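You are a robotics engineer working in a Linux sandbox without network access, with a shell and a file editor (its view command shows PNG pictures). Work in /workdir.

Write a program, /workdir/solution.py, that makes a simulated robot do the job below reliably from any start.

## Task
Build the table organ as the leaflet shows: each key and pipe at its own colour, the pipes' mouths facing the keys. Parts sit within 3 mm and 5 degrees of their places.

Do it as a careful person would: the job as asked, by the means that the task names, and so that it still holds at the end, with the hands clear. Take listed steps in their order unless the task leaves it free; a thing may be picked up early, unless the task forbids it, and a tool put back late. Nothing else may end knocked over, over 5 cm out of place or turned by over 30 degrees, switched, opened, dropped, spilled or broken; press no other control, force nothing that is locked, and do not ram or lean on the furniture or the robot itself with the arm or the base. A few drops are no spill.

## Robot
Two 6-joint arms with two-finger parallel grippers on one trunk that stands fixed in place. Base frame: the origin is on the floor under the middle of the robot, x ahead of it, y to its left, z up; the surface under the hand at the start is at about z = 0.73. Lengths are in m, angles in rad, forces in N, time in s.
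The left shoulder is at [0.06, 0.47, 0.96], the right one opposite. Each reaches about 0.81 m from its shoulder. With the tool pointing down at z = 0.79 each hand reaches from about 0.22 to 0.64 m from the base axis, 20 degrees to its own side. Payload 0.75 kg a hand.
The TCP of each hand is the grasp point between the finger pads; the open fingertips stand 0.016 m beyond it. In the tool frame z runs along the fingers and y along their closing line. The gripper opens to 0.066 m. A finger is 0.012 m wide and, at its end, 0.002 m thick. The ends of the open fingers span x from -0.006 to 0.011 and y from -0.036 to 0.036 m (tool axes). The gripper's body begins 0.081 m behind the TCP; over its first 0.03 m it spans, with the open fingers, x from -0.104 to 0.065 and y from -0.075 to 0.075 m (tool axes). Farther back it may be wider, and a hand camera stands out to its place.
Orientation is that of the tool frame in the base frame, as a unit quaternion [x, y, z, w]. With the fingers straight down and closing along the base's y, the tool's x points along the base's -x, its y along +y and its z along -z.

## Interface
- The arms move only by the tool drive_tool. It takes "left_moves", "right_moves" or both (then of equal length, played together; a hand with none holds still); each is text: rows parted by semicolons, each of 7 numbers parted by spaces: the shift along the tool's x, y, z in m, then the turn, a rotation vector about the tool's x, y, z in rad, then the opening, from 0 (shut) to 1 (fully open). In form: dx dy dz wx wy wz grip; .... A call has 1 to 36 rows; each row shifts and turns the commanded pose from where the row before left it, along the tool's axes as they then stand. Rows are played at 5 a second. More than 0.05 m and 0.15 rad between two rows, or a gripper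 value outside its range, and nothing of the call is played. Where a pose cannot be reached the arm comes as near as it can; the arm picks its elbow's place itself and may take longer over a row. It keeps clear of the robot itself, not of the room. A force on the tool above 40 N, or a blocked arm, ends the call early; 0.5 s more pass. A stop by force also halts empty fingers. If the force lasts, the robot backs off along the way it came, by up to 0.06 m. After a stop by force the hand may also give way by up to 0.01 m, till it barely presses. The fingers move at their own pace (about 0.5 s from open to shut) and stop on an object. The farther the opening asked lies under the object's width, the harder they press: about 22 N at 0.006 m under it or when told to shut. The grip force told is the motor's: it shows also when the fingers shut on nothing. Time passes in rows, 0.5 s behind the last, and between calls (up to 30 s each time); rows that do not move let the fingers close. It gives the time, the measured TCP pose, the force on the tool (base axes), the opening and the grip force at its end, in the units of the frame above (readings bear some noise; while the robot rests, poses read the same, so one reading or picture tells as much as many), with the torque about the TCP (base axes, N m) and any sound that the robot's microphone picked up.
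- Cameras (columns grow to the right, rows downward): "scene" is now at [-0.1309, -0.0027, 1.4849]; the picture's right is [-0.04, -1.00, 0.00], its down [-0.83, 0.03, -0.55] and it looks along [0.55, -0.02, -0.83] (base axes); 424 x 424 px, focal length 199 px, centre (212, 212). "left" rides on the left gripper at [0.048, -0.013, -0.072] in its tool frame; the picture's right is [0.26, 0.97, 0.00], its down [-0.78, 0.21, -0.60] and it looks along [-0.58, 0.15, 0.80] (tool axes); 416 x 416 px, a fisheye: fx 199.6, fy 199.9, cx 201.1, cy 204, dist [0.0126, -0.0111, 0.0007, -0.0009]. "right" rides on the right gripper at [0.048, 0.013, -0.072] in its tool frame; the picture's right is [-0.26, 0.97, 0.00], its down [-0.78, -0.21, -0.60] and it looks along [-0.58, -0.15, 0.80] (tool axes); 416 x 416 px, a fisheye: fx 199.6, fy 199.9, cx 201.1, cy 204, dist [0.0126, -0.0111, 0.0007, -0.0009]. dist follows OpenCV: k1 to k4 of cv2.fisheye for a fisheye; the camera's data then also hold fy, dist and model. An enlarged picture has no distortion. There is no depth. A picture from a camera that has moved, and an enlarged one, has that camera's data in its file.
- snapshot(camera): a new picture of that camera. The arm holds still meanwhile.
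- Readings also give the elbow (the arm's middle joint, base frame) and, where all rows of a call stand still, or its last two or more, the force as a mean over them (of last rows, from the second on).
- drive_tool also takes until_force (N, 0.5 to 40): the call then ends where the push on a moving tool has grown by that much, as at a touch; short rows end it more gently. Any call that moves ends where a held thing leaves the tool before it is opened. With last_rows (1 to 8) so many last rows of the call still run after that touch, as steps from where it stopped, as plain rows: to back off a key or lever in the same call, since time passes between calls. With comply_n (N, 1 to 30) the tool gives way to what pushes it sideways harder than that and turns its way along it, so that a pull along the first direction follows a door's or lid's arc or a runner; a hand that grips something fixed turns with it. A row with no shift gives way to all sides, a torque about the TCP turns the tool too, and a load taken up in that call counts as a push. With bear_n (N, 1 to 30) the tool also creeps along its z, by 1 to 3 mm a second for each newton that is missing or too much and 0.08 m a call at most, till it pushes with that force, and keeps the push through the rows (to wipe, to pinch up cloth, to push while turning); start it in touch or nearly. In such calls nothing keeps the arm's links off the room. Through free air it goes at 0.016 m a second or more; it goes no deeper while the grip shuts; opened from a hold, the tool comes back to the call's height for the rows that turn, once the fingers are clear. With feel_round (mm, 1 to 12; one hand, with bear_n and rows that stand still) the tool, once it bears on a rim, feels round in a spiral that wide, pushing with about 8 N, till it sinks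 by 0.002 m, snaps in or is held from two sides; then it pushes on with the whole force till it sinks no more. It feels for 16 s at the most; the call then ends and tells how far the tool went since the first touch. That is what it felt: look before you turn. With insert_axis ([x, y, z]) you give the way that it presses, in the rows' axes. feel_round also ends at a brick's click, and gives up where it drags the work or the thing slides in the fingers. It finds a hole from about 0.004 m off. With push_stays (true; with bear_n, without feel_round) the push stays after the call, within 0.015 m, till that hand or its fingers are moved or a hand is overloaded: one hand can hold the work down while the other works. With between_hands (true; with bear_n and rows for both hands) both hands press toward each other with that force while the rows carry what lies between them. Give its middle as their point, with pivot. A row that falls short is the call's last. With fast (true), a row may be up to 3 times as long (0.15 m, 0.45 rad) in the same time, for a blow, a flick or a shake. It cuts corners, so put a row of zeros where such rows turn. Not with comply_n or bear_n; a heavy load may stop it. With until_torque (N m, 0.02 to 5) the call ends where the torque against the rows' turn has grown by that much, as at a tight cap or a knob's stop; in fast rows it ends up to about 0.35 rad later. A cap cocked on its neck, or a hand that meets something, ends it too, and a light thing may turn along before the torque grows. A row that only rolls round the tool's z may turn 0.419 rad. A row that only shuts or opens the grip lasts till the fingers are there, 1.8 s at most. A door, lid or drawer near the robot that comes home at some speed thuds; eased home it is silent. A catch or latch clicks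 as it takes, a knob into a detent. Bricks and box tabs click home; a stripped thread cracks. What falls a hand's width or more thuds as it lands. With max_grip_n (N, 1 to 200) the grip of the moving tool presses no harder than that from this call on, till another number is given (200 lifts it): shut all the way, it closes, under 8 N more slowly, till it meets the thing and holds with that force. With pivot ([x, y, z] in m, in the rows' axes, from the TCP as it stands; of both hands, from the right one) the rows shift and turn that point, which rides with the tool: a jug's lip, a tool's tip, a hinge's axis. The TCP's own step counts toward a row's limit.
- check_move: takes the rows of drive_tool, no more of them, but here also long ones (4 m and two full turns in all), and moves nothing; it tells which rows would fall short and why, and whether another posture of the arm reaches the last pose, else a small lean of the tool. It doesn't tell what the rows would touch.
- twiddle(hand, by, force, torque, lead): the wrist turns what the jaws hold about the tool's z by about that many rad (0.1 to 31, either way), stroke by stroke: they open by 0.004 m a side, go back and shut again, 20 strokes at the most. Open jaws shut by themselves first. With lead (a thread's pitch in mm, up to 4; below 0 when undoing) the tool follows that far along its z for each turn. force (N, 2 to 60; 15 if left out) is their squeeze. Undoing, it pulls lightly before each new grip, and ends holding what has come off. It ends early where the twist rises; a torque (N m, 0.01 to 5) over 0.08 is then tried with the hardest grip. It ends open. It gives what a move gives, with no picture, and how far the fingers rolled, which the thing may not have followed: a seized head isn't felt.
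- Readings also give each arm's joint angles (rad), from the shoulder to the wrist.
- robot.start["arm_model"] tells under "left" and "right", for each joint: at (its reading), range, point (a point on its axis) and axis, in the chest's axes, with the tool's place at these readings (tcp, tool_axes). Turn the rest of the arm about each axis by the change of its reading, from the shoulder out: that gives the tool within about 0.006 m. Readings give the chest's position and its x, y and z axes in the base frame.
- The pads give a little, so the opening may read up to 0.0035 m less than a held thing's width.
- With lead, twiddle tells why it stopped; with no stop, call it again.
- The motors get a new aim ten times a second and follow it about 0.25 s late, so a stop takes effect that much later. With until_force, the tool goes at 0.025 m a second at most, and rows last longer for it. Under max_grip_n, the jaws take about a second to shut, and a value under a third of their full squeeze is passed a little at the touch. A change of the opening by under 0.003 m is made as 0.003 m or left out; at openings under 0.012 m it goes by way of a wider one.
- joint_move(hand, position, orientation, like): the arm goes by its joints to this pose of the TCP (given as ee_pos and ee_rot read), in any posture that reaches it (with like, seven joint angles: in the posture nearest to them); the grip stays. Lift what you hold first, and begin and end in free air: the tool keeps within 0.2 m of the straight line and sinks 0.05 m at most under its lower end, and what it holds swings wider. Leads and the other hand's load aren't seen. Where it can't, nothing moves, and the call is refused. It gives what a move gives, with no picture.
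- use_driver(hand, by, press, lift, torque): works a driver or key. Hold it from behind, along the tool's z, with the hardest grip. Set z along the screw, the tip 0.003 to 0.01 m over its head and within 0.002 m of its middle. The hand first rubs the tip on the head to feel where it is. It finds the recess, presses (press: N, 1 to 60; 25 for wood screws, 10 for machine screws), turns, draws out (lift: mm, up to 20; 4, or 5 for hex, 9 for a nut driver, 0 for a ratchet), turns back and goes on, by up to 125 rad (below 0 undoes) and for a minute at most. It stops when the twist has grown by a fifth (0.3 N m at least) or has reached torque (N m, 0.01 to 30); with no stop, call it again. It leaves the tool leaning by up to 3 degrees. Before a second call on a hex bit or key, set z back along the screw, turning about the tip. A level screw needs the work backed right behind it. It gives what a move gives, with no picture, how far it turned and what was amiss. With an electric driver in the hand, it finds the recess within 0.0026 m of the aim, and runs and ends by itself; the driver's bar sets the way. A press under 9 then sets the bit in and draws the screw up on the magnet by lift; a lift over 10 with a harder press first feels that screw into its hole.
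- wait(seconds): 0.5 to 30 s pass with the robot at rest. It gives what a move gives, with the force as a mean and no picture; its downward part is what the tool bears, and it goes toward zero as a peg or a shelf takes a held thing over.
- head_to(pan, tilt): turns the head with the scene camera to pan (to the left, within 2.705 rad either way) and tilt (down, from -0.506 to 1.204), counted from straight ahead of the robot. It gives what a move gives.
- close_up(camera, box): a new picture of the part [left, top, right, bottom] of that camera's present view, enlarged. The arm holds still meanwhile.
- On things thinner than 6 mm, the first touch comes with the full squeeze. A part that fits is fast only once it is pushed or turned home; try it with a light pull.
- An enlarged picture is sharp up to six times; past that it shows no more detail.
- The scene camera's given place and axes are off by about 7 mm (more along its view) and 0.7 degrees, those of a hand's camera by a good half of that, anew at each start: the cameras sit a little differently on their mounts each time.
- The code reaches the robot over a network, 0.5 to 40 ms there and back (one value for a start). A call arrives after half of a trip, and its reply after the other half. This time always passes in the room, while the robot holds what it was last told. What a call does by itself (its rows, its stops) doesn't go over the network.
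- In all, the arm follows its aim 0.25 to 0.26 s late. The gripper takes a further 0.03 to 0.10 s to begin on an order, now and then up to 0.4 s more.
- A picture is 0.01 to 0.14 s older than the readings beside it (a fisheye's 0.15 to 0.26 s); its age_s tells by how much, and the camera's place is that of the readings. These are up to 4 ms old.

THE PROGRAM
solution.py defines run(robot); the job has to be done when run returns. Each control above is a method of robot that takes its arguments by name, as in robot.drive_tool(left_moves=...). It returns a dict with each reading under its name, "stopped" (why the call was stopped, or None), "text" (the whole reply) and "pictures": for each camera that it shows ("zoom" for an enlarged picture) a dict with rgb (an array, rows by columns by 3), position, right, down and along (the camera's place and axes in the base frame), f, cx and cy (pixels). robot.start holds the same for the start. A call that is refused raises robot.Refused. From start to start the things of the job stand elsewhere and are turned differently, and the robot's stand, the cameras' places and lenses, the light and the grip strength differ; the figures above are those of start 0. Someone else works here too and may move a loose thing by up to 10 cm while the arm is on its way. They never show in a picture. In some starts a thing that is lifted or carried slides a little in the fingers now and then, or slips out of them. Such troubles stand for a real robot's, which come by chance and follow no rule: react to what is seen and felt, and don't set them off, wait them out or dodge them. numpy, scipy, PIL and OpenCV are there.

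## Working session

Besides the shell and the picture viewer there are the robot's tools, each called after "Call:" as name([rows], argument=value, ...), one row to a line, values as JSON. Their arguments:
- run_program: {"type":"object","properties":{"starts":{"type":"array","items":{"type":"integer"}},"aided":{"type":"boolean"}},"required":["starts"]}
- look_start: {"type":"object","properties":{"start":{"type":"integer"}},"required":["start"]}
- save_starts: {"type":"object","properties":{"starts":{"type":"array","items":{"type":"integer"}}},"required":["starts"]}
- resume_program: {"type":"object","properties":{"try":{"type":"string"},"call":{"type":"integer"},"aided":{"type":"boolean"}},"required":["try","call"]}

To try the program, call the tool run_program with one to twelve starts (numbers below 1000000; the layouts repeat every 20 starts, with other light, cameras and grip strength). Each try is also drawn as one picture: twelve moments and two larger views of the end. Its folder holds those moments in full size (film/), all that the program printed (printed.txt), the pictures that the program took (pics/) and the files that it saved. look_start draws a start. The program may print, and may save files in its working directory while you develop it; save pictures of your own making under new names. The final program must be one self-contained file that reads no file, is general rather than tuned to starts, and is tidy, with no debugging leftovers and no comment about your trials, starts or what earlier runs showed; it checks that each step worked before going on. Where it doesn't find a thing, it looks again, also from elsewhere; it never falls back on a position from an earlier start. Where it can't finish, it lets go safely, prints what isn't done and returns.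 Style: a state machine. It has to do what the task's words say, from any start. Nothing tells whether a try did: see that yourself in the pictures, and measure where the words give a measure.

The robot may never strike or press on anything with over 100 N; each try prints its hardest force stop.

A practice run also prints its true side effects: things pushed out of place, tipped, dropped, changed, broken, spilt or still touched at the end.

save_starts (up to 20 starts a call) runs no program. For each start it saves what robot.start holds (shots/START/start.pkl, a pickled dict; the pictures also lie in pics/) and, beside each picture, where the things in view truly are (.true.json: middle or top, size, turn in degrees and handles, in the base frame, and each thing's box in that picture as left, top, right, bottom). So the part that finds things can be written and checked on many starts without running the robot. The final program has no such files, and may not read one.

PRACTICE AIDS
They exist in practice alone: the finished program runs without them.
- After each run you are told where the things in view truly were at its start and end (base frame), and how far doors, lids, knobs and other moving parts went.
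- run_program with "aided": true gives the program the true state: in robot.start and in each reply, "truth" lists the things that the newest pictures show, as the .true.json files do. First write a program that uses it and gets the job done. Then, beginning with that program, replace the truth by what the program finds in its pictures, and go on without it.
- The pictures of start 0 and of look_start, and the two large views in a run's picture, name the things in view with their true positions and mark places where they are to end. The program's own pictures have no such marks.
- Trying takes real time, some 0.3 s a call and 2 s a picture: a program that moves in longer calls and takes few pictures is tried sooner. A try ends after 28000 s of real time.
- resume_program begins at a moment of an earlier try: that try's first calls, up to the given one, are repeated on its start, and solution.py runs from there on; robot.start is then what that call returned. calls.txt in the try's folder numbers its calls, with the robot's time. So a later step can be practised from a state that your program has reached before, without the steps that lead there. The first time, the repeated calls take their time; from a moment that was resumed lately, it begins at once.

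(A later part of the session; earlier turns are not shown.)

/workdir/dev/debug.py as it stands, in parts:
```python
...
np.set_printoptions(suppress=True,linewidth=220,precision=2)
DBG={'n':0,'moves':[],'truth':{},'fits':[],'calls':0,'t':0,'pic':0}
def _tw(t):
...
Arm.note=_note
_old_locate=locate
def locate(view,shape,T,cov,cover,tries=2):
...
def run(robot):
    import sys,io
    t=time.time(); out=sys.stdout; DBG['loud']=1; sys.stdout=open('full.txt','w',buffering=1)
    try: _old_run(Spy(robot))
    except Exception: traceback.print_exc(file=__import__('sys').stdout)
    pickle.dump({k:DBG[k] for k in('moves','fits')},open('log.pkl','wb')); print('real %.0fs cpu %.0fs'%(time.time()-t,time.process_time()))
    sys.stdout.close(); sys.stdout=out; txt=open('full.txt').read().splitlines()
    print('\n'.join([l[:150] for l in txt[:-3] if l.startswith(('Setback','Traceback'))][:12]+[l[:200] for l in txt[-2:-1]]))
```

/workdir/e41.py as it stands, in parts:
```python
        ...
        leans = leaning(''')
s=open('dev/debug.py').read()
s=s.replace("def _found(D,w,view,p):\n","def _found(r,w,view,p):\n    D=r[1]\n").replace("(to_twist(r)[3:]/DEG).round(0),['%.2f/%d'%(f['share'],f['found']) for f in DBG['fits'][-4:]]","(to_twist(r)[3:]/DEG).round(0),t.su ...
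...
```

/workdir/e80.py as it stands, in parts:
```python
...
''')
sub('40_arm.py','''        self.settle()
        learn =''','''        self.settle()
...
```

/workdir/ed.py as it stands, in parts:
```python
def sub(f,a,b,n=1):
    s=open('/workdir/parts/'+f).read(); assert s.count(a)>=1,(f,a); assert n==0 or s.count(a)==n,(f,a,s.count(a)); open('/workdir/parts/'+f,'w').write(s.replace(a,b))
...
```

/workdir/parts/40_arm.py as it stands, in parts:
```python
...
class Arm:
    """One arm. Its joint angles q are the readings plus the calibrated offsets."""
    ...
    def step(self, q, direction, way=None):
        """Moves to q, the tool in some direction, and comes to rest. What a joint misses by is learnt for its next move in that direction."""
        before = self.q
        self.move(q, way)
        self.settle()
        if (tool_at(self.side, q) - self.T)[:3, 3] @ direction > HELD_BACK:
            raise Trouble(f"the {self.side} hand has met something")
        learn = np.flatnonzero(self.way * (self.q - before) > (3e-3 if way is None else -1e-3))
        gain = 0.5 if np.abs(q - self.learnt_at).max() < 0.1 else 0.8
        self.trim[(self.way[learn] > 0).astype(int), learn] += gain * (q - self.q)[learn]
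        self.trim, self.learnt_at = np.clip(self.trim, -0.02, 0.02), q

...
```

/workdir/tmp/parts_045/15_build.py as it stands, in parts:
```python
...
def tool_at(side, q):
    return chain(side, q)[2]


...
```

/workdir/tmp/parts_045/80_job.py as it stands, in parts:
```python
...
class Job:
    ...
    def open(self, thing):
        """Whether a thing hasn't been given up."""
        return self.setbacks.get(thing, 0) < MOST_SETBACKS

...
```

```bash
cd /workdir && cat parts/50_scene.py
```

```text
# ---------------------------------------------------------------- what is where

HEAD_TILT = 0.9
DECK_EDGE = np.array([0.176, 0, 0.835])
DECK = Boxes.of(((-0.3, -0.7, 0.772), DECK_EDGE + 0.7 * Y))
DECK_SHADOW = 0.235
TABLE_REACH = (0.95, 0.75)
FREE_TABLE = ((0.27, -0.5), (0.72, 0.5))
FIXTURES = Boxes.of(((-1, -2, 0), (2, 2, TABLE)), ((-0.2, -0.07, 0), (-0.06, 0.07, 1.38)), ((-0.22, -0.12, 1.38), (-0.03, 0.12, 1.6)),
                    ((-0.02, 0.39, 0), (0.13, 0.55, 0.96)), ((-0.02, -0.55, 0), (0.13, -0.39, 0.96)))
ANY_PIPE = Boxes.of(((-0.018, -0.018, 0), (0.018, 0.018, PIPE_HEIGHTS[0] * MM)))
ON_TABLE = spread((4, 4, 0.5), (0.3, 0.3, 3))
IN_HAND = spread((1.5, 0.6, 1.5), (0.45, 2.5, 0.45))
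SLIPPED = spread((7, 1, 7), (0.7, 12, 0.7))
JUST_SEEN = spread(0.5, 0.1)
HAND_ERROR = spread(2.5, 0.6)
FIT_FLOOR = spread(0.12, 0.05)
ROUGHLY = spread((8, 8, 0.5), (0.3, 0.3, 8))
ASKEW = spread(7, 10)
LEAST_SHARE = 0.12
WOODS = ("oak", "pine")


class Astray(Trouble):
    """The chest has to be found anew."""


class Gone(Trouble):
    """A hand's camera doesn't show the thing that it reaches for."""


def upright(cov, T):
    """A spread along the base's axes, expressed in the frame of a thing at T."""
    return carried(cov, pose(T[:3, :3]))


def grounded(view, thing, T):
    """If T is nearly a resting pose: that pose, on the camera's ray through the thing. A picture tells little about depth."""
    for rest in thing.rests + thing.falls:
        floor = T @ inv(rest.T)
        if tilt_of(floor) < 4 * DEG and abs(floor[2, 3] - TABLE) < 0.009:
            ray = apply(T, thing.surface.mean(0)) - view.T[:3, 3]
            return levelled(shift(*ray * (TABLE - floor[2, 3]) / ray[2]) @ floor, TABLE) @ rest.T
    return T


def likeliest(view, thing, groups, cover):
    """The two poses of each group that agree best with a picture, the best first."""
    scored = [sorted(((rough_score(view, thing.shape, inv(view.T) @ T, cover), T) for T in group), key=lambda g: -g[0]) for group in groups]
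    return [T for score, T in sorted((g for group in scored for g in group[:2]), key=lambda g: -g[0]) if score > 0.12]


def guesses(view, rests, level, patches):
    """For each patch of a thing's paint in the picture, the resting poses that put the thing, or a part of it, there."""
    for rest in rests:
        mark = apply(rest.T, rest.mark)
        for pixels in patches[rest.paint]:
            points = view.on_level(pixels[::1 + len(pixels) // 600], level + mark[2])[:, :2]
            middle, (sizes, axes) = points.mean(0), np.linalg.eigh(np.cov(points.T))
            if not 0.4 < np.sqrt(12 * sizes[1]) / rest.length < 1.6 or (np.abs(middle) > TABLE_REACH).any():
                continue
            slips = [-back * MM * X[:2] for back in (range(0, 17, 4) if points[:, 0].min() < DECK_SHADOW else [0])]
            if rest.axis is None:
                toward = view.T[:2, 3] - middle
                yaws = np.arctan2(toward[0], -toward[1]) + np.arange(-60, 61, 15) * DEG
            else:
                axis, along = rest.T[:3, :3] @ rest.axis, (points - middle) @ axes[:, 1]
                yaws = np.arctan2(axes[1, 1], axes[0, 1]) - np.arctan2(axis[1], axis[0]) + np.array([0, np.pi])
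                ends = (along.min() + rest.length / 2, along.max() - rest.length / 2) if np.ptp(along) < 0.85 * rest.length else ()
                slips += [slip + end * axes[:, 1] for slip in slips for end in ends]
            if rest.paint == "oak":
                yaws, slips = yaws[0] + np.arange(-15, 16, 5) * DEG, np.array(list(product(range(-16, 33, 8), range(-20, 21, 10)))) * MM
            yield [flat(*middle + slip, level, yaw) @ shift(*-mark[:2]) @ rest.T for yaw in yaws for slip in slips]


class Scene:
    """The robot's picture of the table, and the cameras that keep it true."""

    def __init__(self, robot):
        self.robot = robot
        self.arms = [Arm(robot, side) for side in SIDES]
        self.chest, self.stand, self.parts = make_chest(), make_stand(), make_parts()
        self.clutter = Boxes.of(((0.25, -0.7, TABLE), (0.9, 0.7, 0.96)))
        self.table, self.deck = np.array(FREE_TABLE), DECK
        self.white = {name: white_of(picture["rgb"], ROBOT_BLACK[name]) for name, picture in robot.start["pictures"].items()}
        self.head, self.head_error, self.calibrated = None, np.eye(4), False

    def fit_mount(self, arm, pictures):
        """Finds how a hand's camera sits from the fingers' silhouette, which is what is dark in all its pictures."""
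        light = np.max([picture["rgb"] for picture in pictures], 0) / np.minimum(self.white[arm.side], 255)
        view, T = View({**pictures[0], "rgb": np.interp(light, (0.42, 1), (0.22, 1))}, np.ones(3)), inv(CAMERA_MOUNTS[arm.side])
        fit = locate(view, finger_outline(arm.width), T, carried(spread((2.3, 2.3, 5), 0.25), T), Boxes(), tries=4)
        if fit.share > 0.7:
            arm.mount = inv(fit.T)

    def fit_offsets(self, sights, head_sight=None):
        """Fits the joints' offsets, the head camera's error and the chest's pose to views of the chest."""
        start = levelled(self.chest.T, TABLE + CHEST_HEIGHT * MM)
        prior = np.r_[np.tile((0.014, 0.018, 0.018, 0.035, 0.035, 0.035), 2), 0.005, 0.005, 0.008, [0.007] * 3, 0.03, 0.03, 0.05]

        def misfit(camera, chest, seen, cov):
            return np.linalg.solve(np.linalg.cholesky(cov + FIT_FLOOR), to_twist(inv(camera @ seen) @ chest))

        def residuals(x):
            chest, out = start @ flat(x[18], x[19], 0, x[20]), [x / prior]
            for arm, q, seen, cov in sights:
                camera = tool_at(arm.side, q + x[:12].reshape(2, 6)[self.arms.index(arm)]) @ arm.mount
                out.append(misfit(camera, chest, seen, cov + carried(spread(1.1, 0.3), seen)))
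            if head_sight:
                out.append(misfit(head_sight[0] @ from_twist(x[12:18]), chest, *head_sight[1:]))
            return np.concatenate(out)

        x = np.zeros(21)
        for loss in ("linear", "soft_l1"):
            x = least_squares(residuals, x, x_scale=prior, loss=loss, f_scale=2.5, ftol=1e-4).x
        for arm, offset in zip(self.arms, x[:12].reshape(2, 6)):
            arm.offset = offset
        if head_sight:
            self.head_error, self.calibrated = from_twist(x[12:18]), True
            self.chest.T = start @ flat(x[18], x[19], 0, x[20])

    def other(self, arm):
        return self.arms[arm is self.arms[0]]

    def by_distance(self, point):
        """The arms, the one nearer to a point first."""
        return sorted(self.arms, key=lambda arm: np.linalg.norm(point - shoulder_of(arm.side)))

    def solids(self, *but):
        """The boxes of all known things, both arms and the robot's deck."""
        return sum((t.boxes() for t in [self.chest, self.stand] + self.parts + self.arms if t not in but), self.deck)

    def obstacles(self, *but):
        """Also the clutter, and the places where a missing part may be: the stand's open holes, and where it seemed to be."""
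        unseen = any(p.kind == "pipe" and p.T is None and not p.handled for p in self.parts)
        hidden = [ANY_PIPE.moved(self.stand.T @ shift(*hole)) for hole in self.open_holes()] if unseen else []
        hidden += [part.shape.boxes.moved(T) for part in self.parts if part.T is None for T in part.not_at]
        return sum(hidden, FIXTURES + self.clutter + self.solids(*but))

    def open_holes(self):
        """The holes of the stand in which no known pipe is."""
        known = [part.T[:3, 3] for part in self.parts if part.kind == "pipe" and part.T is not None]
        holes = STAND_HOLES if self.stand.T is not None else []
        return [hole for hole in holes if all(np.linalg.norm(apply(self.stand.T, hole) - foot) > 0.025 for foot in known)]

    def put(self, thing, T):
        """Records a pose. What is seated on the chest goes with it."""
        thing.T = T
        for part in self.riders(thing):
            part.T = None if T is None else T @ part.seat

    def hand_view(self, arm):
        arm.settle()
        view = View(self.robot.snapshot(camera=arm.side)["pictures"][arm.side], self.white[arm.side])
        view.T, view.cov = arm.T @ arm.mount, HAND_ERROR
        return view

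    def aim_head(self):
        self.robot.head_to(pan=0.0, tilt=HEAD_TILT)
        self.robot.wait(seconds=0.5)
        self.head = View(self.robot.snapshot(camera="scene")["pictures"]["scene"], self.white["scene"])

    def head_picture(self, box):
        for arm in self.arms:
            arm.settle()
        return self.robot.close_up(camera="scene", box=[int(v) for v in box])["pictures"]["zoom"]

    def from_head(self, picture):
        view = View(picture, self.white["scene"])
        view.T, view.cov = view.read @ self.head_error, spread(1.5, 0.15) if self.calibrated else view.cov
        return view

    def head_view(self, points):
        """An enlarged picture of the head camera that shows the points."""
        uv = self.head.project(apply(inv(self.head.read @ self.head_error), points))
        size = int(np.clip(np.ptp(uv, axis=0).max() + 10, 70, 300))
        corner = np.clip((uv.min(0) + uv.max(0) - size) / 2, 0, self.head.image.shape[0] - size).astype(int)
        return self.from_head(self.head_picture([*corner, *corner + size]))

    def sight_chest(self, *more):
        """A view of the head camera that shows the chest and some more points, and the chest's fit in it."""
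        view = self.head_view(np.vstack([apply(self.chest.T, self.chest.surface), *more]))
        fit = self.measure(view, self.chest, ON_TABLE)
        if not fit or apart(fit.T, self.chest.T)[0] > 0.02:
            raise Astray("the chest isn't where it was")
        return view, fit

    def overview(self):
        """The whole table in three enlarged pictures side by side."""
        size = min(int(0.64 * self.head.focal[0]), self.head.image.shape[1] // 3)
        left, top = np.round(self.head.centre - (1.5 * size, 0.48 * size))
        tiles = [self.head_picture([left + k * size, top, left + (k + 1) * size, top + size]) for k in range(3)]
        return self.from_head({**tiles[0], "rgb": np.hstack([tile["rgb"] for tile in tiles])})

    def riders(self, thing):
        return [part for part in self.parts if part.seat is not None and thing is self.chest]

    def shape_of(self, thing):
        """The chest is seen with what is seated on it, and the pipe rack adds to its edges."""
        shape = thing.shape
        for part in self.riders(thing):
            shape = shape.joined(part.shape, part.seat, part.name == "pipe rack")
        return shape

    def cover(self, view, thing):
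        """What else may hide a thing from a camera, in that camera's frame."""
        cover = self.solids(thing, *self.riders(thing)).moved(inv(view.T))
        return cover.only(cover.distances(np.zeros(3)) > LENS_ROOM)

    def measure(self, view, thing, cov, T=None, least=0.5, in_hand=False, fewest=20):
        """Fits a thing that is expected at T (else where it was last seen). The fit's pose is in the base frame."""
        seen_at = inv(view.T) @ (thing.T if T is None else T)
        cov = cov if in_hand else cov + carried(view.cov, seen_at)
        shape, cover = self.shape_of(thing), self.cover(view, thing)
        fit = locate(view, shape, seen_at, cov, cover)
        if thing.long and view.from_afar and not in_hand and fit.share < 0.92:
            fit = slid(view, shape, fit, cov, cover)
        fit.T = view.T @ fit.T
        return fit if fit.share >= least and fit.found >= fewest else None

    def identify(self, view, thing, cov, in_hand=False):
        """Looks for the front of an unsure thing. Gives the turn by which its pose was put right."""
        fits = [(fit, turn) for turn in (thing.twins if thing.unsure else ())
                if (fit := self.measure(view, thing, carried(cov, turn), thing.T @ turn, in_hand=in_hand))]
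        if not fits:
            return np.eye(4)
        fit, fitted = max(fits, key=lambda pair: pair[0].score)
        seen_at, cover = inv(view.T) @ fit.T @ inv(fitted), self.cover(view, thing)
        return self.reconsider(thing, [thing.front.support(view, seen_at @ turn, cover) for turn in thing.twins])

    def reconsider(self, thing, more_support):
        """Takes a thing to be turned as its best supported twin. Gives the turn."""
        support = thing.support + more_support
        order = np.argsort(-support, kind="stable")
        turn = thing.twins[order[0]]
        thing.T, thing.support, thing.twins = thing.T @ turn, support[order], [inv(turn) @ thing.twins[k] for k in order]
        for arm in self.arms:
            if arm.part is thing:
                arm.grasp = inv(turn) @ arm.grasp
        return turn

    def showing(self, view, thing):
        """How many points of a thing's outline a camera should see."""
        line = Outline(view, self.shape_of(thing), inv(view.T) @ thing.T, self.cover(view, thing))
        return (line.inner != line.outer).sum()

    def in_sight(self, view, thing):
        return self.showing(view, thing) > 35

    def in_holes(self, view, thing):
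        """For each hole of the stand over which a pipe's band or lip shows, the poses of that pipe in it."""
        rest = thing.rests[0]
        for hole in self.open_holes() if rest.axis is None else ():
            poses = (flat(*apply(self.stand.T, hole), yaw) for yaw in np.arange(0, 360, 15) * DEG)
            yield [T for T in poses if (view.T[:3, 3] - T[:3, 3]) @ T[:3, 1] < 0.05
                   and any(view.shows(rest.paint, apply(T, mark), 0.012) for mark in (rest.mark, np.r_[rest.mark[:2], LIP_HEIGHT]))]

    def credible(self, thing, fit, askew):
        """Whether a fit rests on edges of all directions, isn't ruled out and, if askew, has something to lean on.

        A pose that shows clearly is ruled out only by a second failure there.
        """
        points = apply(fit.T, thing.surface)
        failures = sum(np.abs(thing.extent(fit.T) - thing.extent(T)).max() < 0.008 for T in thing.not_at)
        return (fit.least_share > LEAST_SHARE and failures <= (fit.share > 0.75)
                and (not askew or self.deck.clearance(points) > -0.004 and self.solids(thing, *self.arms).clearance(points) < 0.01))

    def patches(self, view, paint):
        """The patches of a paint that aren't the robot nor, if it is a wood, a known part."""
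        known = self.arms + [part for part in self.parts if part.kind != "key" and paint in WOODS]
        return view.blobs(paint, sum((t.boxes() for t in known), self.deck).grown(0.002), 15 if paint == "oak" else 1)

    def find(self, view, thing, fallen=False):
        """Searches a whole picture for a thing as it is laid out on the table, or else as it may have fallen."""
        patches = {paint: self.patches(view, paint) for paint in {rest.paint for rest in thing.rests + thing.falls * fallen}}
        ways = [(self.in_holes(view, thing), ROUGHLY), (guesses(view, thing.rests, TABLE, patches), ROUGHLY)]
        if fallen and thing.falls:
            ways += [(guesses(view, thing.falls, TABLE, patches), ROUGHLY + spread(1, 2))]
            ways += [([[self.chest.T @ home for home in thing.homes]] if self.chest.T is not None else [], ASKEW)]
            ways += [(guesses(view, thing.rests + thing.falls, TABLE + level * MM, patches), ASKEW) for level in (10, 40, CHEST_HEIGHT + 8)]
        best = None
        for groups, cov in ways:
            for T in likeliest(view, thing, groups, self.deck.moved(inv(view.T)))[:4]:
                fit = self.measure(view, thing, upright(cov, T), T)
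                if fit and (best is None or fit.share > best.share + 0.03) and self.credible(thing, fit, cov is ASKEW):
                    best = fit
                if best and best.share > (0.88 if fallen else 0.75):
                    return best
        return best

    def loose(self):
        """The things that stand by themselves, in the order in which they hide each other."""
        parts = [p for p in self.parts if p.seat is None and all(arm.part is not p for arm in self.arms)]
        return [self.chest] + sorted(parts, key=lambda p: p.kind == "pipe" and p.surface[:, 2].max()) + [self.stand]

    def missing(self):
        return [thing for thing in self.loose() if thing.T is None]

    def check(self, view):
        """Forgets the poses of loose things that the view shows to be gone."""
        for thing in self.loose():
            if thing.T is not None and self.in_sight(view, thing):
                fit = self.measure(view, thing, upright(ON_TABLE, thing.T))
                self.put(thing, grounded(view, thing, fit.T) if fit else None)

    def search(self, view):
        """Looks for the things whose poses aren't known: twice, as one that is found helps to find the next."""
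        for thing in self.missing():
            fit = self.find(view, thing)
            if fit and fit.share > 0.75:
                self.discover(view, thing, fit)
        for thing in self.missing():
            fit = self.find(view, thing, fallen=thing.handled)
            if fit:
                self.discover(view, thing, fit)

    def discover(self, view, thing, fit):
        self.put(thing, grounded(view, thing, fit.T))
        if thing.handled:
            thing.support = np.zeros(len(thing.twins))
            self.identify(view, thing, spread(1.5, 1))

    def rule_out(self, view, thing):
        """Forgets a pose at which a thing can't be taken, and searches a picture for another."""
        thing.not_at.append(thing.T)
        thing.T = None
        self.search(view)

    def mark_deck(self, view):
        """Moves the robot's dark deck to where its front edge shows."""
        xs, ys = np.arange(-0.04, 0.04, 0.0005), np.linspace(-0.42, 0.42, 43)
        points = DECK_EDGE + np.array([[(x, y, 0) for y in ys] for x in xs])
        light = view.sample(view.tones[..., 2], view.project(apply(inv(view.T), points))) > -0.8
        slope, offset = siegelslopes(xs[light.argmax(0)], ys)
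        self.deck = DECK.moved(flat(offset, 0, 0, -slope))

    def mark_table(self, view):
        """Draws the bounds of the free table in to short of its edges, where a picture turns darker all along a line."""
        xs, ys, steps = np.linspace(0.3, 0.6, 31), np.linspace(-0.5, 0.5, 51), np.arange(0, 0.25, 0.005)
        for end, axis, across, along in ((0, 0, 0.42 - steps, ys), (0, 1, -0.5 - steps, xs), (1, 1, 0.5 + steps, xs)):
            points = np.array([[(*np.roll((a, b), axis), TABLE) for b in along] for a in across])
            light = view.sample(view.tones[..., 2], view.project(apply(inv(view.T), points)))
            darker = np.percentile(light[:-4] - light[4:], 40, axis=1) > 0.08
            self.table[end, axis] = across[max(0, np.r_[darker, True].argmax() - 2)]

    def mark_clutter(self, view):
        """Whatever else shows at the back of the table (the leaflet, say) counts as a tall obstacle."""
        light = view.tones[..., 2]
        marked = (cv2.morphologyEx(light, cv2.MORPH_BLACKHAT, np.ones((7, 7))) > 0.13) | (np.abs(view.tones[..., 0]) > 0.25)
        feet = view.on_level(np.argwhere(view.clear_of(self.solids().grown(0.012), marked))[:, ::-1], TABLE)
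        feet = feet[(feet[:, 0] > 0.5) & (feet[:, 0] < 0.85) & (np.abs(feet[:, 1]) < 0.6)]
        self.clutter = Boxes()
        for y in np.arange(-0.6, 0.6, 0.03):
            xs = np.sort(feet[(feet[:, 1] >= y) & (feet[:, 1] < y + 0.03), 0])
            if len(xs) > 12:
                self.clutter += Boxes.of(*[((xs[4] + back, y, TABLE), (xs[4] + 0.15, y + 0.03, TABLE + top))
                                           for back, top in ((0, 0.08), (0.015, 0.16), (0.03, 0.26))])
```

```bash
cd /workdir && cat > e81.py <<'E'
exec(open('ed.py').read())
sub('40_arm.py','''"""Moves to q, the tool in some direction, and comes to rest. What a joint misses by is learnt for its next move in that direction."""''','''"""Moves to q, the tool going in a direction, and comes to rest. What a joint misses by is learnt for its next move that way."""''')
s=open('dev/debug.py').read()
s=s.replace("_old_locate=locate","""_old_step=Arm.step
def _step(s,q,direction,way=None):
    try: _old_step(s,q,direction,way)
    finally:
        m=(tool_at(s.side,q)-s.T)[:3,3]*1e3; DBG['steps'].append((DBG['calls'],s.part is not None,m@direction,np.linalg.norm(m)))
        if np.linalg.norm(m)>4: print('   miss [%d]'%DBG['calls'],m.round(1),'along %.1f'%(m@direction))
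Arm.step=_step
_old_locate=locate""").replace("'fits':[],","'fits':[],'steps':[],").replace("('moves','fits')","('moves','fits','steps')")
open('dev/debug.py','w').write(s)
E
python e81.py && ./build.sh dev/debug.py dev/todo.py && cat dev/todo.py && sed -n 1,30p mock.py | cut -c1-200 && (OMP_NUM_THREADS=1 python mock.py 5 > tmp/m5.txt 2>&1 & OMP_NUM_THREADS=1 python mock.py slip=0.1 18:3 > tmp/m18.txt 2>&1; wait; tail -n 5 tmp/m5.txt tmp/m18.txt | cut -c1-250)
```

```text
TODO=range(18)
# kinematic stand-in for the robot: python mock.py [-v] [slip=p] [move=p] layout[:seed]...
exec(open('f2.py').read().split("if __name__")[0])
import io,contextlib,traceback
FRICTION=FRICTION*0; FRICTION_PER_LOAD=FRICTION*0; SAG_PER_LOAD=FRICTION*0; READING_STEP=0
OPT=dict(slip=0.,move=0.,lean=.1,jam=.05,noise=1.)
class Mock:
    class Refused(Exception): pass
    def __init__(s,n,seed):
        Mock.now=s; s.n=n; s.rng=np.random.default_rng(seed*100+n); w=world(n); s.W=w.scene; s.start=w.robot.start; s.calls=0; s.hits={}; s.events=[]
        s.q={a:np.array(s.start[a+'_joint angles'])[JOINTS] for a in SIDES}; s.w={a:.066 for a in SIDES}; s.held={a:None for a in SIDES}
        s.T={t.name:t for t in [s.W.chest,s.W.stand]+s.W.parts}; s.moved=False; s.order=[]
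        for p in s.W.parts:
            while p.T is None: s.scatter(p,np.array([.4,-.35]),.1,True)
    def ev(s,t): s.events.append(t); print('   ## %d %s'%(s.calls,t))
    def reply(s,stopped=None):
        s.calls+=1; r={'stopped':stopped,'text':''}
        for a in SIDES: r[a+'_joint angles']=np.insert(s.q[a],2,0); r[a+'_gripper_width']=s.w[a]
        return r
    def others(s,*but): return sum((t.boxes() for t in s.T.values() if t not in but),DECK)
    def scatter(s,p,xy,sd,rest=False):
        for k in range(3000):
            r=p.rests[0] if rest or p.kind!='pipe' and s.rng.random()<.35 else p.falls[s.rng.integers(len(p.falls))]
            yaw=yaw_of(p.T)+s.rng.normal(0,.3+k/300) if p.T is not None and p.kind=='bridge' else s.rng.uniform(-4,4)
            T=flat(*xy+s.rng.normal(0,sd*(1+k/100),2),TABLE,yaw)@r.T@shift(*-p.surface.mean(0)*(r.axis is Z)); P=apply(T,p.surface)
            if P[:,0].min()>.25 and P[:,0].max()<.72 and np.abs(P[:,1]).max()<.55 and s.others(p).clearance(P)>.002 and p.shape.boxes.moved(T).clearance(apply(s.W.chest.T,s.W.chest.surface))>0: p.T=T;
    def setq(s,a,q):
        s.q[a]=q; T=tool_at(a,q); h=s.held[a]; o='left' if a=='right' else 'right'
        if h and h[0].name=='chest':
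            c=h[0]; hd=apply(h[1],FINGERTIP); st=(apply(T,FINGERTIP)-apply(c.T,hd))*[1,1,0]; s.W.put(c,trailed(c.T,hd,st))
        elif h: h[0].T=T@inv(h[1])
==> tmp/m5.txt <==
5:0 OK calls 1185 77s swaps 6 aside 0 [] {} 

==> tmp/m18.txt <==
18:3 FAIL ['orange key'] calls 1345 189s swaps 10 aside 3 ['pull [-110.   -0.]', 'pull [-104.  -19.]', 'pull [-110.   -0.]', 'slip orange key', 'slip orange key', 'slip orange key'] {"the key rail isn't in the hand as it should be.": 1, "the orange k
```

```bash
cd /workdir && cat tmp/m18.txt | cut -c1-900; sed -n 30,200p mock.py | cut -c1-330
```

```text
18:3 FAIL ['orange key'] calls 1345 189s swaps 10 aside 3 ['pull [-110.   -0.]', 'pull [-104.  -19.]', 'pull [-110.   -0.]', 'slip orange key', 'slip orange key', 'slip orange key'] {"the key rail isn't in the hand as it should be.": 1, "the orange key can't be taken to its place as it is": 1, 'no hand can reach the orange key.': 4} 
        elif h: h[0].T=T@inv(h[1])
        mine=[h[0]] if h else []; pts=np.vstack([HAND_POINTS,finger_points(s.w[a])])
        for t in s.T.values():
            if t in mine or t.T is None: continue
            d=min(t.boxes().clearance(apply(T,pts),.01),t.boxes().clearance(np.linspace(*chain(a,q)[:2],11),.06)-LIMB_RADIUS)
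            if t.name=='chest' and s.w[a]<.0185 and not h and abs(s.w[a]-.0176)<.001: d+=.012
            if h and h[0].name!='chest' and t.name not in('chest','pipe stand') and (t.name!='pipe rack' or t.seat is None): d=min(d,t.boxes().clearance(apply(h[0].T,h[0].surface),.01))
            if d<-.002: s.hit(a,t.name,d)
        d=arm_room(a,q,pts,arm_boxes(o,s.q[o],s.w[o])+FIXTURES+DECK,.01)
        if d<-.002: s.hit(a,'robot',d)
    def hit(s,a,n,d):
        k=(a,n,s.calls//10)
        if k not in s.hits: s.ev('HIT %s %s %.0f'%(a,n,d*1e3))
        s.hits[k]=d
    def slip(s,a):
        h=s.held[a]
        if h and h[0].name!='chest' and not all(s.held.values()) and h[0].T[2,3]>.77 and s.rng.random()<OPT['slip'] and sum('slip' in e for e in s.events)<3:
            s.held[a]=None; s.w[a]=0.; s.scatter(h[0],apply(h[0].T,h[0].surface).mean(0)[:2],.025); s.ev('slip '+h[0].name); print('      lies at',apply(h[0].T,h[0].surface).mean(0).round(3),'in chest',apply(inv(s.W.chest.T)@h[0].T,h[0].surface).mean(0).round(3),'axes',h[0].T[:3,:3].T.round(1).tolist()); return 'left the tool'
    def joint_move(s,hand,position,orientation,like):
        a,b=s.q[hand],np.array(like)[JOINTS]
        if not s.moved and s.rng.random()<OPT['move'] and np.abs(a-b).max()>.3:
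            c=[t for t in s.T.values() if getattr(t,'seat',None) is None and getattr(t,'kind','')!='pipe' and t is not s.W.stand and not any(h and h[0] is t for h in s.held.values()) and not s.W.riders(t)]
            for k in range(200 if c else 0):
                t=c[s.rng.integers(len(c))]; T=shift(*s.rng.uniform(-.07,.07,2))@t.T@flat(0,0,0,s.rng.normal(0,.2)); P=apply(T,t.surface)
                if P[:,0].min()>.25 and P[:,0].max()<.74 and (s.others(t)+sum((arm_boxes(x,s.q[x],.066) for x in SIDES),arm_boxes(hand,b,.066))).clearance(P)>.012: t.T=T; s.moved=True; s.ev('moved '+t.name); break
        for t in np.linspace(0,1,int(np.abs(b-a).max()/.08)+2)[1:]: s.setq(hand,a+t*(b-a))
        return s.reply(s.slip(hand))
    def drive_tool(s,**k):
        (a,txt),=k.items(); a=a[:-6]; T=tool_at(a,s.q[a]); rows=[np.array(r.split(),float) for r in txt.split(';')]
        if len(rows)>36 or any(np.linalg.norm(r[:3])>.05 or np.linalg.norm(r[3:6])>.15 for r in rows): raise s.Refused('rows')
        for r in rows:
            T=T@from_twist(r[:6]); qs=postures(a,T)
            if np.abs(r[:6]).max()>1e-5: s.setq(a,min(qs,key=lambda q:np.abs(q-s.q[a]).sum()))
            s.fingers(a,r[6]*FULL_OPENING)
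        return s.reply(s.slip(a) if len(rows)>2 else None)
    def fingers(s,a,w):
        T=tool_at(a,s.q[a]); h=s.held[a]
        if h and w>s.w[a]:
            s.held[a]=None; s.w[a]=w; p=h[0]
            if p.name=='chest' or any(x and x[0] is p for x in s.held.values()): return
            D=inv(s.W.chest.T)@p.T; H=p.home_near(D); m=apply(D,p.feet)-apply(H,p.feet)
            if np.abs(m[:,:2]).max()<.0025 and m[:,2].max()<.009 and apart(D,H)[1]<.2:
                p.seat=H@pose(Rx(2.2*DEG)) if p.kind=='pipe' and s.rng.random()<OPT['lean'] else H; p.T=s.W.chest.T@p.seat; s.order.append(s.W.parts.index(p)); return
            for r in p.rests*(p.kind!='pipe')+p.falls:
                F=p.T@inv(r.T)
                if tilt_of(F)<30*DEG and apply(p.T,p.surface)[:,2].min()<TABLE+.006: p.T=levelled(F,TABLE)@r.T; return
            s.scatter(p,p.T[:2,3],.02); s.ev('let fall '+p.name)
        elif not h:
            if w<s.w[a]-1e-4 and w<.005:
                pad=apply(T,FINGERTIP-Z*.003)
                for t in s.W.parts+[s.W.chest]:
                    i=t.boxes().distances(pad).argmin()
                    if t.boxes().distances(pad)[i]<.004:
                        g=inv(t.T)@T
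                        if t.name=='chest': s.w[a]=.0104
                        else:
                            g=t.squared(g); t.seat=None; ax=np.abs(g[:3,1]).argmax(); s.w[a]=(.0145 if t.kind=='key' and ax==2 else 2*t.shape.boxes.half[0][ax])-.001; g=g@from_twist(s.rng.normal(0,[.0007,0,.0012,0,.02,0])*OPT['noise']); t.T=T@inv(g)
                        s.held[a]=(t,g); return
            s.w[a]=w
    def wait(s,seconds): return s.reply()
    def head_to(s,**k): return s.reply()
def _hand(sc,arm):
    arm.settle(); sc.robot.calls+=1; v=copy(sc.lens[arm.side]); v.T=arm.T@arm.mount; v.cov=HAND_ERROR; return v
def _aim(sc):
    sc.lens={k:View(p,sc.white[k]) for k,p in sc.robot.start['pictures'].items()}; v=sc.head=copy(sc.lens['scene'])
    v.T=v.read=pose(np.array([[0,-1,0],[-np.sin(.9),0,-np.cos(.9)],[np.cos(.9),0,-np.sin(.9)]]).T,v.T[:3,3]); v.focal=v.focal*3.3; v.centre=np.array([636.,300.]); v.image=np.zeros((600,1272,1),'u1'); v.cov=spread(1.5,.15)
def _measure(sc,view,thing,cov,T=None,least=.5,in_hand=False,fewest=20):
    R=sc.robot; T=thing.T if T is None else T; true=R.T[thing.name].T; seen=inv(view.T)@T; cov=cov if in_hand else cov+carried(view.cov,seen)
    if getattr(thing,'kind','')=='bridge': true=min((true,true@pose(Rz(np.pi))),key=lambda A:apart(A,T)[1])
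    share=.95; cover=sc.cover(view,thing); shape=sc.shape_of(thing); best=min(thing.twins,key=lambda w:apart(true@w,T)[1])
    if not np.allclose(best,np.eye(4)): true=true@best; share=.75
    line=Outline(view,shape,inv(view.T)@true,cover); n=(line.inner!=line.outer).sum(); xi=to_twist(inv(T)@true); S=np.linalg.inv(cov+spread(1,.4))
    if n<21 or xi@S@xi>30: return None
    J=edge_jacobian(view,line,inv(view.T)@true)*np.sqrt(line.weight)[:,None]
    return Fit(true@from_twist(R.rng.normal(0,[.00015]*3+[.0005]*3)),J.T@J,true,np.linalg.inv(cov+1e-14*np.eye(6)),int(n*share),n)
def _find(sc,view,thing,fallen=False):
    T=sc.robot.T[thing.name].T
    if tilt_of(T)>.5 and not fallen: return None
    if tilt_of(T)>.5 and len(thing.twins)>1 and sc.robot.rng.random()<.6:
        ok=[T@w for w in thing.twins if abs((T@w)[2,2]-T[2,2])<.1 or (T@w)[2,2]<.5 and thing.kind=='key']; T=ok[sc.robot.rng.integers(len(ok))]
    f=_measure(sc,view,thing,ROUGHLY,T)
    if f: f.share=.9
    return f
def _offsets(sc,sights,head=None):
    if head: sc.calibrated=True; sc.chest.T=sc.robot.W.chest.T.copy()
def _count(sc,*a): sc.robot.calls+=1; return sc.head
Scene.hand_view=_hand; Scene.aim_head=_aim; Scene.head_view=_count; Scene.overview=_count; Scene.measure=_measure; Scene.find=_find; Scene.fit_offsets=_offsets; Scene.fit_mount=lambda *a:None
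def _clutter(sc,v): sc.clutter=Boxes.of(((.78,-.6,TABLE),(.9,.6,1.)))
Scene.mark_clutter=_clutter
def _table(sc,v): sc.table=np.array([(.29,-.7),(.72,.52)] if sc.robot.n in(9,10) else [(.275,-.68),(.72,.61)])
Scene.mark_table=_table; Scene.mark_deck=lambda *a:None
def _support(f,view,T,cover):
    R=Mock.now; name=next(p.name for p in R.job.scene.parts if p.front is f); rays=apply(T,f.points)
    s=np.mean((f.facing(T,cover)>.25)*view.covers(view.project(rays)))*(.8 if apart(view.T@T,R.T[name].T)[1]<.7 else -.8)
    return s if abs(s)>SURE/2 else 0.
Front.support=_support
def _wrap(cls,name,after):
    old=getattr(cls,name)
    def new(*a,**k):
        r=old(*a,**k); after(r,*a,**k); return r
    setattr(cls,name,new)
def _desc(h): g=h.grasp.T; return '%s tip%s z%s q%s gap%.0f cost%.2f'%(h.arm.side,(apply(g,FINGERTIP)*1e3).round(0),g[:3,2].round(1),h.qs[0].round(1),h.gap*1e3,h.cost)
_wrap(Planner,'first_hold',lambda h,s,p,*a:print('[%d] %s:'%(s.scene.robot.calls,p.name),_desc(h)))
_wrap(Planner,'next_holds',lambda hs,s,a:(print('  next',' | '.join(_desc(h) for h in hs)),s.scene.robot.events.append('swap') if len(hs)==2 else 0))
_wrap(Planner,'pull',lambda r,s:r and s.scene.robot.ev('pull %s'%((r[1].T-r[0].T)[:2,3]*1e3).round(0)))
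_wrap(Worker,'examine',lambda r,w,p:len(p.support)>1 and print('  examined',p.name,p.support.round(1)))
_wrap(Worker,'set_down',lambda r,w,a,k:w.robot.ev('aside'))
_wrap(Job,'count',lambda r,j,t:isinstance(t,(Trouble,str)) or traceback.print_exc(file=sys.stdout))
def trial(n,seed,verbose):
    R=Mock(n,seed); t=time.time(); buf=io.StringIO()
    with contextlib.redirect_stdout(buf):
        try: J=R.job=Job(R); J.run()
        except Exception: traceback.print_exc(file=sys.stdout)
    txt=buf.getvalue(); open('tmp/mock_%d_%d.txt'%(n,seed),'w').write(txt)
    bad=[p.name for p in R.W.parts if p.seat is None or not in_place(p,p.seat)]; E=R.events
    from collections import Counter
    print('%d:%d'%(n,seed),'OK' if not bad else 'FAIL %s'%bad[:3],'calls',R.calls,'%.0fs'%(time.time()-t),'swaps',E.count('swap'),'aside',E.count('aside'),[e for e in E if e not in('swap','aside')][:8],
          dict(Counter(l[9:60] for l in txt.splitlines() if l.startswith('Setback') and not any(w in l for w in('left the tool',"pipe doesn't sit")))),'TRACEBACK'*('Traceback' in txt),flush=True)
    if verbose: print(txt)
    return R,J
if __name__=='__main__':
    for a in sys.argv[1:]:
        if '=' in a: OPT[a.split('=')[0]]=float(a.split('=')[1])
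        elif a!='-v': trial(int(a.split(':')[0]),int((a+':0').split(':')[1]),'-v' in sys.argv)
```

```bash
cd /workdir && grep -n -A28 "slip orange" tmp/mock_18_3.txt | cut -c1-220 | head -50
```

```text
10:   ## 210 slip orange key
11-      lies at [ 0.3   -0.406  0.736] in chest [ 0.138  0.384 -0.06 ] axes [[1.0, 0.3, -0.0], [0.3, -1.0, 0.0], [-0.0, -0.0, -1.0]]
12-Setback: the right arm was stopped: left the tool.
13-  examined orange key [ 0.   0.  -0.4 -0.8 -0.8 -0.8 -1.5 -2.4]
14-[235] orange key: right tip[ 0. 10.  9.] z[0.  0.4 0.9] q[-0.1  0.4  2.4  0.7  0.6 -2.6] gap16 cost0.06
15-  next right tip[ 0. 10.  8.] z[0.  0.4 0.9] q[ 0.7  0.3  2.3  2.5  0.9 -0.6] gap14 cost0.17 | left tip[  0. -32.   6.] z[ 0.   0.2 -1. ] q[ 1.   0.5  1.9 -0.7 -0.8 -0.4] gap14 cost0.00
16-  next 
17-Setback: the orange key can't be taken to its place as it is held.
18-   ## 288 aside
19-  examined orange key [ 0.8 -0.8 -1.4 -1.8 -1.8 -1.8 -5.5 -6.4]
20-[294] orange key: left tip[  0. -14.   6.] z[ 0.   0.2 -1. ] q[0.7 0.5 2.  0.2 0.4 2.4] gap16 cost0.26
21-  next left tip[ -0. -13.   5.] z[ 0.   0.2 -1. ] q[0.7 1.  0.7 0.1 1.3 2.3] gap9 cost1.34
22:   ## 318 slip orange key
23-      lies at [0.428 0.134 0.74 ] in chest [-0.016 -0.148 -0.056] axes [[-0.7, -0.7, 0.0], [0.7, -0.7, 0.0], [0.0, 0.0, 1.0]]
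24-Setback: the left arm was stopped: left the tool.
25-  examined orange key [ 0.8  0.   0.   0.   0.  -0.8 -0.8 -0.8]
26-[330] orange key: left tip[  0. -32.   8.] z[ 0.   0.7 -0.7] q[ 0.7  0.6  2.2 -0.2 -0.4  0.1] gap16 cost1.66
27-  next left tip[  0. -32.   8.] z[ 0.   0.7 -0.7] q[ 0.7  0.3  2.3 -0.  -0.9 -1.4] gap14 cost0.18 | right tip[ 0. 32.  8.] z[ 0.  -0.7 -0.7] q[ 1.   0.6  1.6  0.3 -0.5  1.4] gap14 cost0.00
28-  next right tip[-0. 33.  8.] z[ 0.  -0.7 -0.7] q[0.6 1.  1.  0.9 0.9 1.7] gap9 cost0.56
29:   ## 374 slip orange key
30-      lies at [0.617 0.12  0.74 ] in chest [-0.205 -0.126 -0.056] axes [[-1.0, 0.2, 0.0], [-0.2, -1.0, 0.0], [0.0, 0.0, 1.0]]
31-Setback: the right arm was stopped: left the tool.
32-  examined orange key [ 0.6  0.   0.   0.   0.  -0.4 -0.5 -0.5]
33-Setback: no hand can reach the orange key.
34-  examined orange key [ 0.5  0.   0.   0.   0.  -0.4 -0.5 -0.5]
35-Setback: no hand can reach the orange key.
36-  examined orange key [ 0.6  0.   0.   0.   0.  -0.4 -0.5 -0.5]
37-Setback: no hand can reach the orange key.
38-  examined orange key [ 0.6  0.   0.   0.   0.  -0.4 -0.5 -0.5]
39-Setback: no hand can reach the orange key.
40-[392] yellow key: right tip[ 0. 10.  7.] z[ 0.  -0.4 -0.9] q[-0.3  0.7  1.6  0.2  1.2  0.3] gap16 cost0.11
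41-  next right tip[-0. 10.  5.] z[-0.  -0.4 -0.9] q[0.8 1.  0.8 0.4 1.1 2.1] gap9 cost0.77
42-[433] green key: right tip[ 0. 32.  6.] z[ 0.  -0.2 -1. ] q[0.4 0.4 2.3 0.4 0.6 0.9] gap16 cost0.12
43-  next right tip[ 0. 30.  6.] z[ 0.  -0.2 -1. ] q[0.8 0.9 1.  0.2 1.1 2.3] gap9 cost0.41
44-[479] teal key: right tip[ 0. 32.  7.] z[ 0.  -0.4 -0.9] q[ 0.3  0.3  2.6 -1.2  0.5 -0.5] gap16 cost0.36
45-  next right tip[ 0. 31.  5.] z[ 0.  -0.4 -0.9] q[0.8 0.7 1.4 0.4 0.8 2.1] gap5 cost1.13
46-[521] blue key: right tip[ 0. 10.  6.] z[ 0.  -0.2 -1. ] q[ 0.2  0.7  1.7 -0.   1.  -0.1] gap16 cost0.06
47-  next right tip[ 0. 11.  5.] z[-0.  -0.2 -1. ] q[1.  0.8 1.2 0.1 1.  2.4] gap9 cost0.48
48-[562] purple key: right tip[ 0. 10.  5.] z[ 0.  0. -1.] q[0.4 0.5 2.1 0.  0.6 0.3] gap16 cost0.05
49-  next right tip[-0. 10.  5.] z[-0. -0. -1.] q[ 1.1  0.9  1.   0.   1.3 -0.6] gap9 cost0.38
50-[604] pink key: right tip[ 0. 10.  5.] z[ 0.  0. -1.] q[0.5 0.7 1.6 0.  0.8 1.1] gap16 cost0.05
51-  next right tip[ 0. 11.  5.] z[-0.  0. -1.] q[ 1.1  0.8  1.2 -0.   1.2  2.6] gap9 cost0.29
52-[652] key rail: left tip[ 0.  0. 24.] z[-0.3  0.  -1. ] q[ 0.4  0.3  2.4 -0.5  0.6 -1. ] gap16 cost0.02
53-  next left tip[-0. -0. 23.] z[-0.2 -0.  -1. ] q[ 1.   0.9  0.9 -0.2  1.2 -2. ] gap5 cost2.29
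54-[701] pipe rack: left tip[36.  0. 31.] z[-0.7  0.  -0.7] q[ 0.3  0.6  2.1 -1.7  0.5 -0.8] gap16 cost0.74
55-  next left tip[36. -0. 32.] z[-0.7 -0.  -0.7] q[ 1.3  1.   0.8 -0.8  1.2 -1.5] gap14 cost1.41
56-[749] red pipe: left tip[  0.   0. 192.] z[ 0.3  0.  -0.9] q[ 0.4  0.5  1.3  0.2  1.1 -0.7] gap16 cost0.09
57-  next left tip[  0.  -0. 192.] z[ 0.4  0.  -0.9] q[ 0.9  0.6  1.6 -0.9 -0.6  0.1] gap14 cost0.40 | right tip[  0.   0. 153.] z[-0.9  0.  -0.4] q[ 0.9  0.2  2.   2.5 -0.5 -0.3] gap14 cost0.00
```

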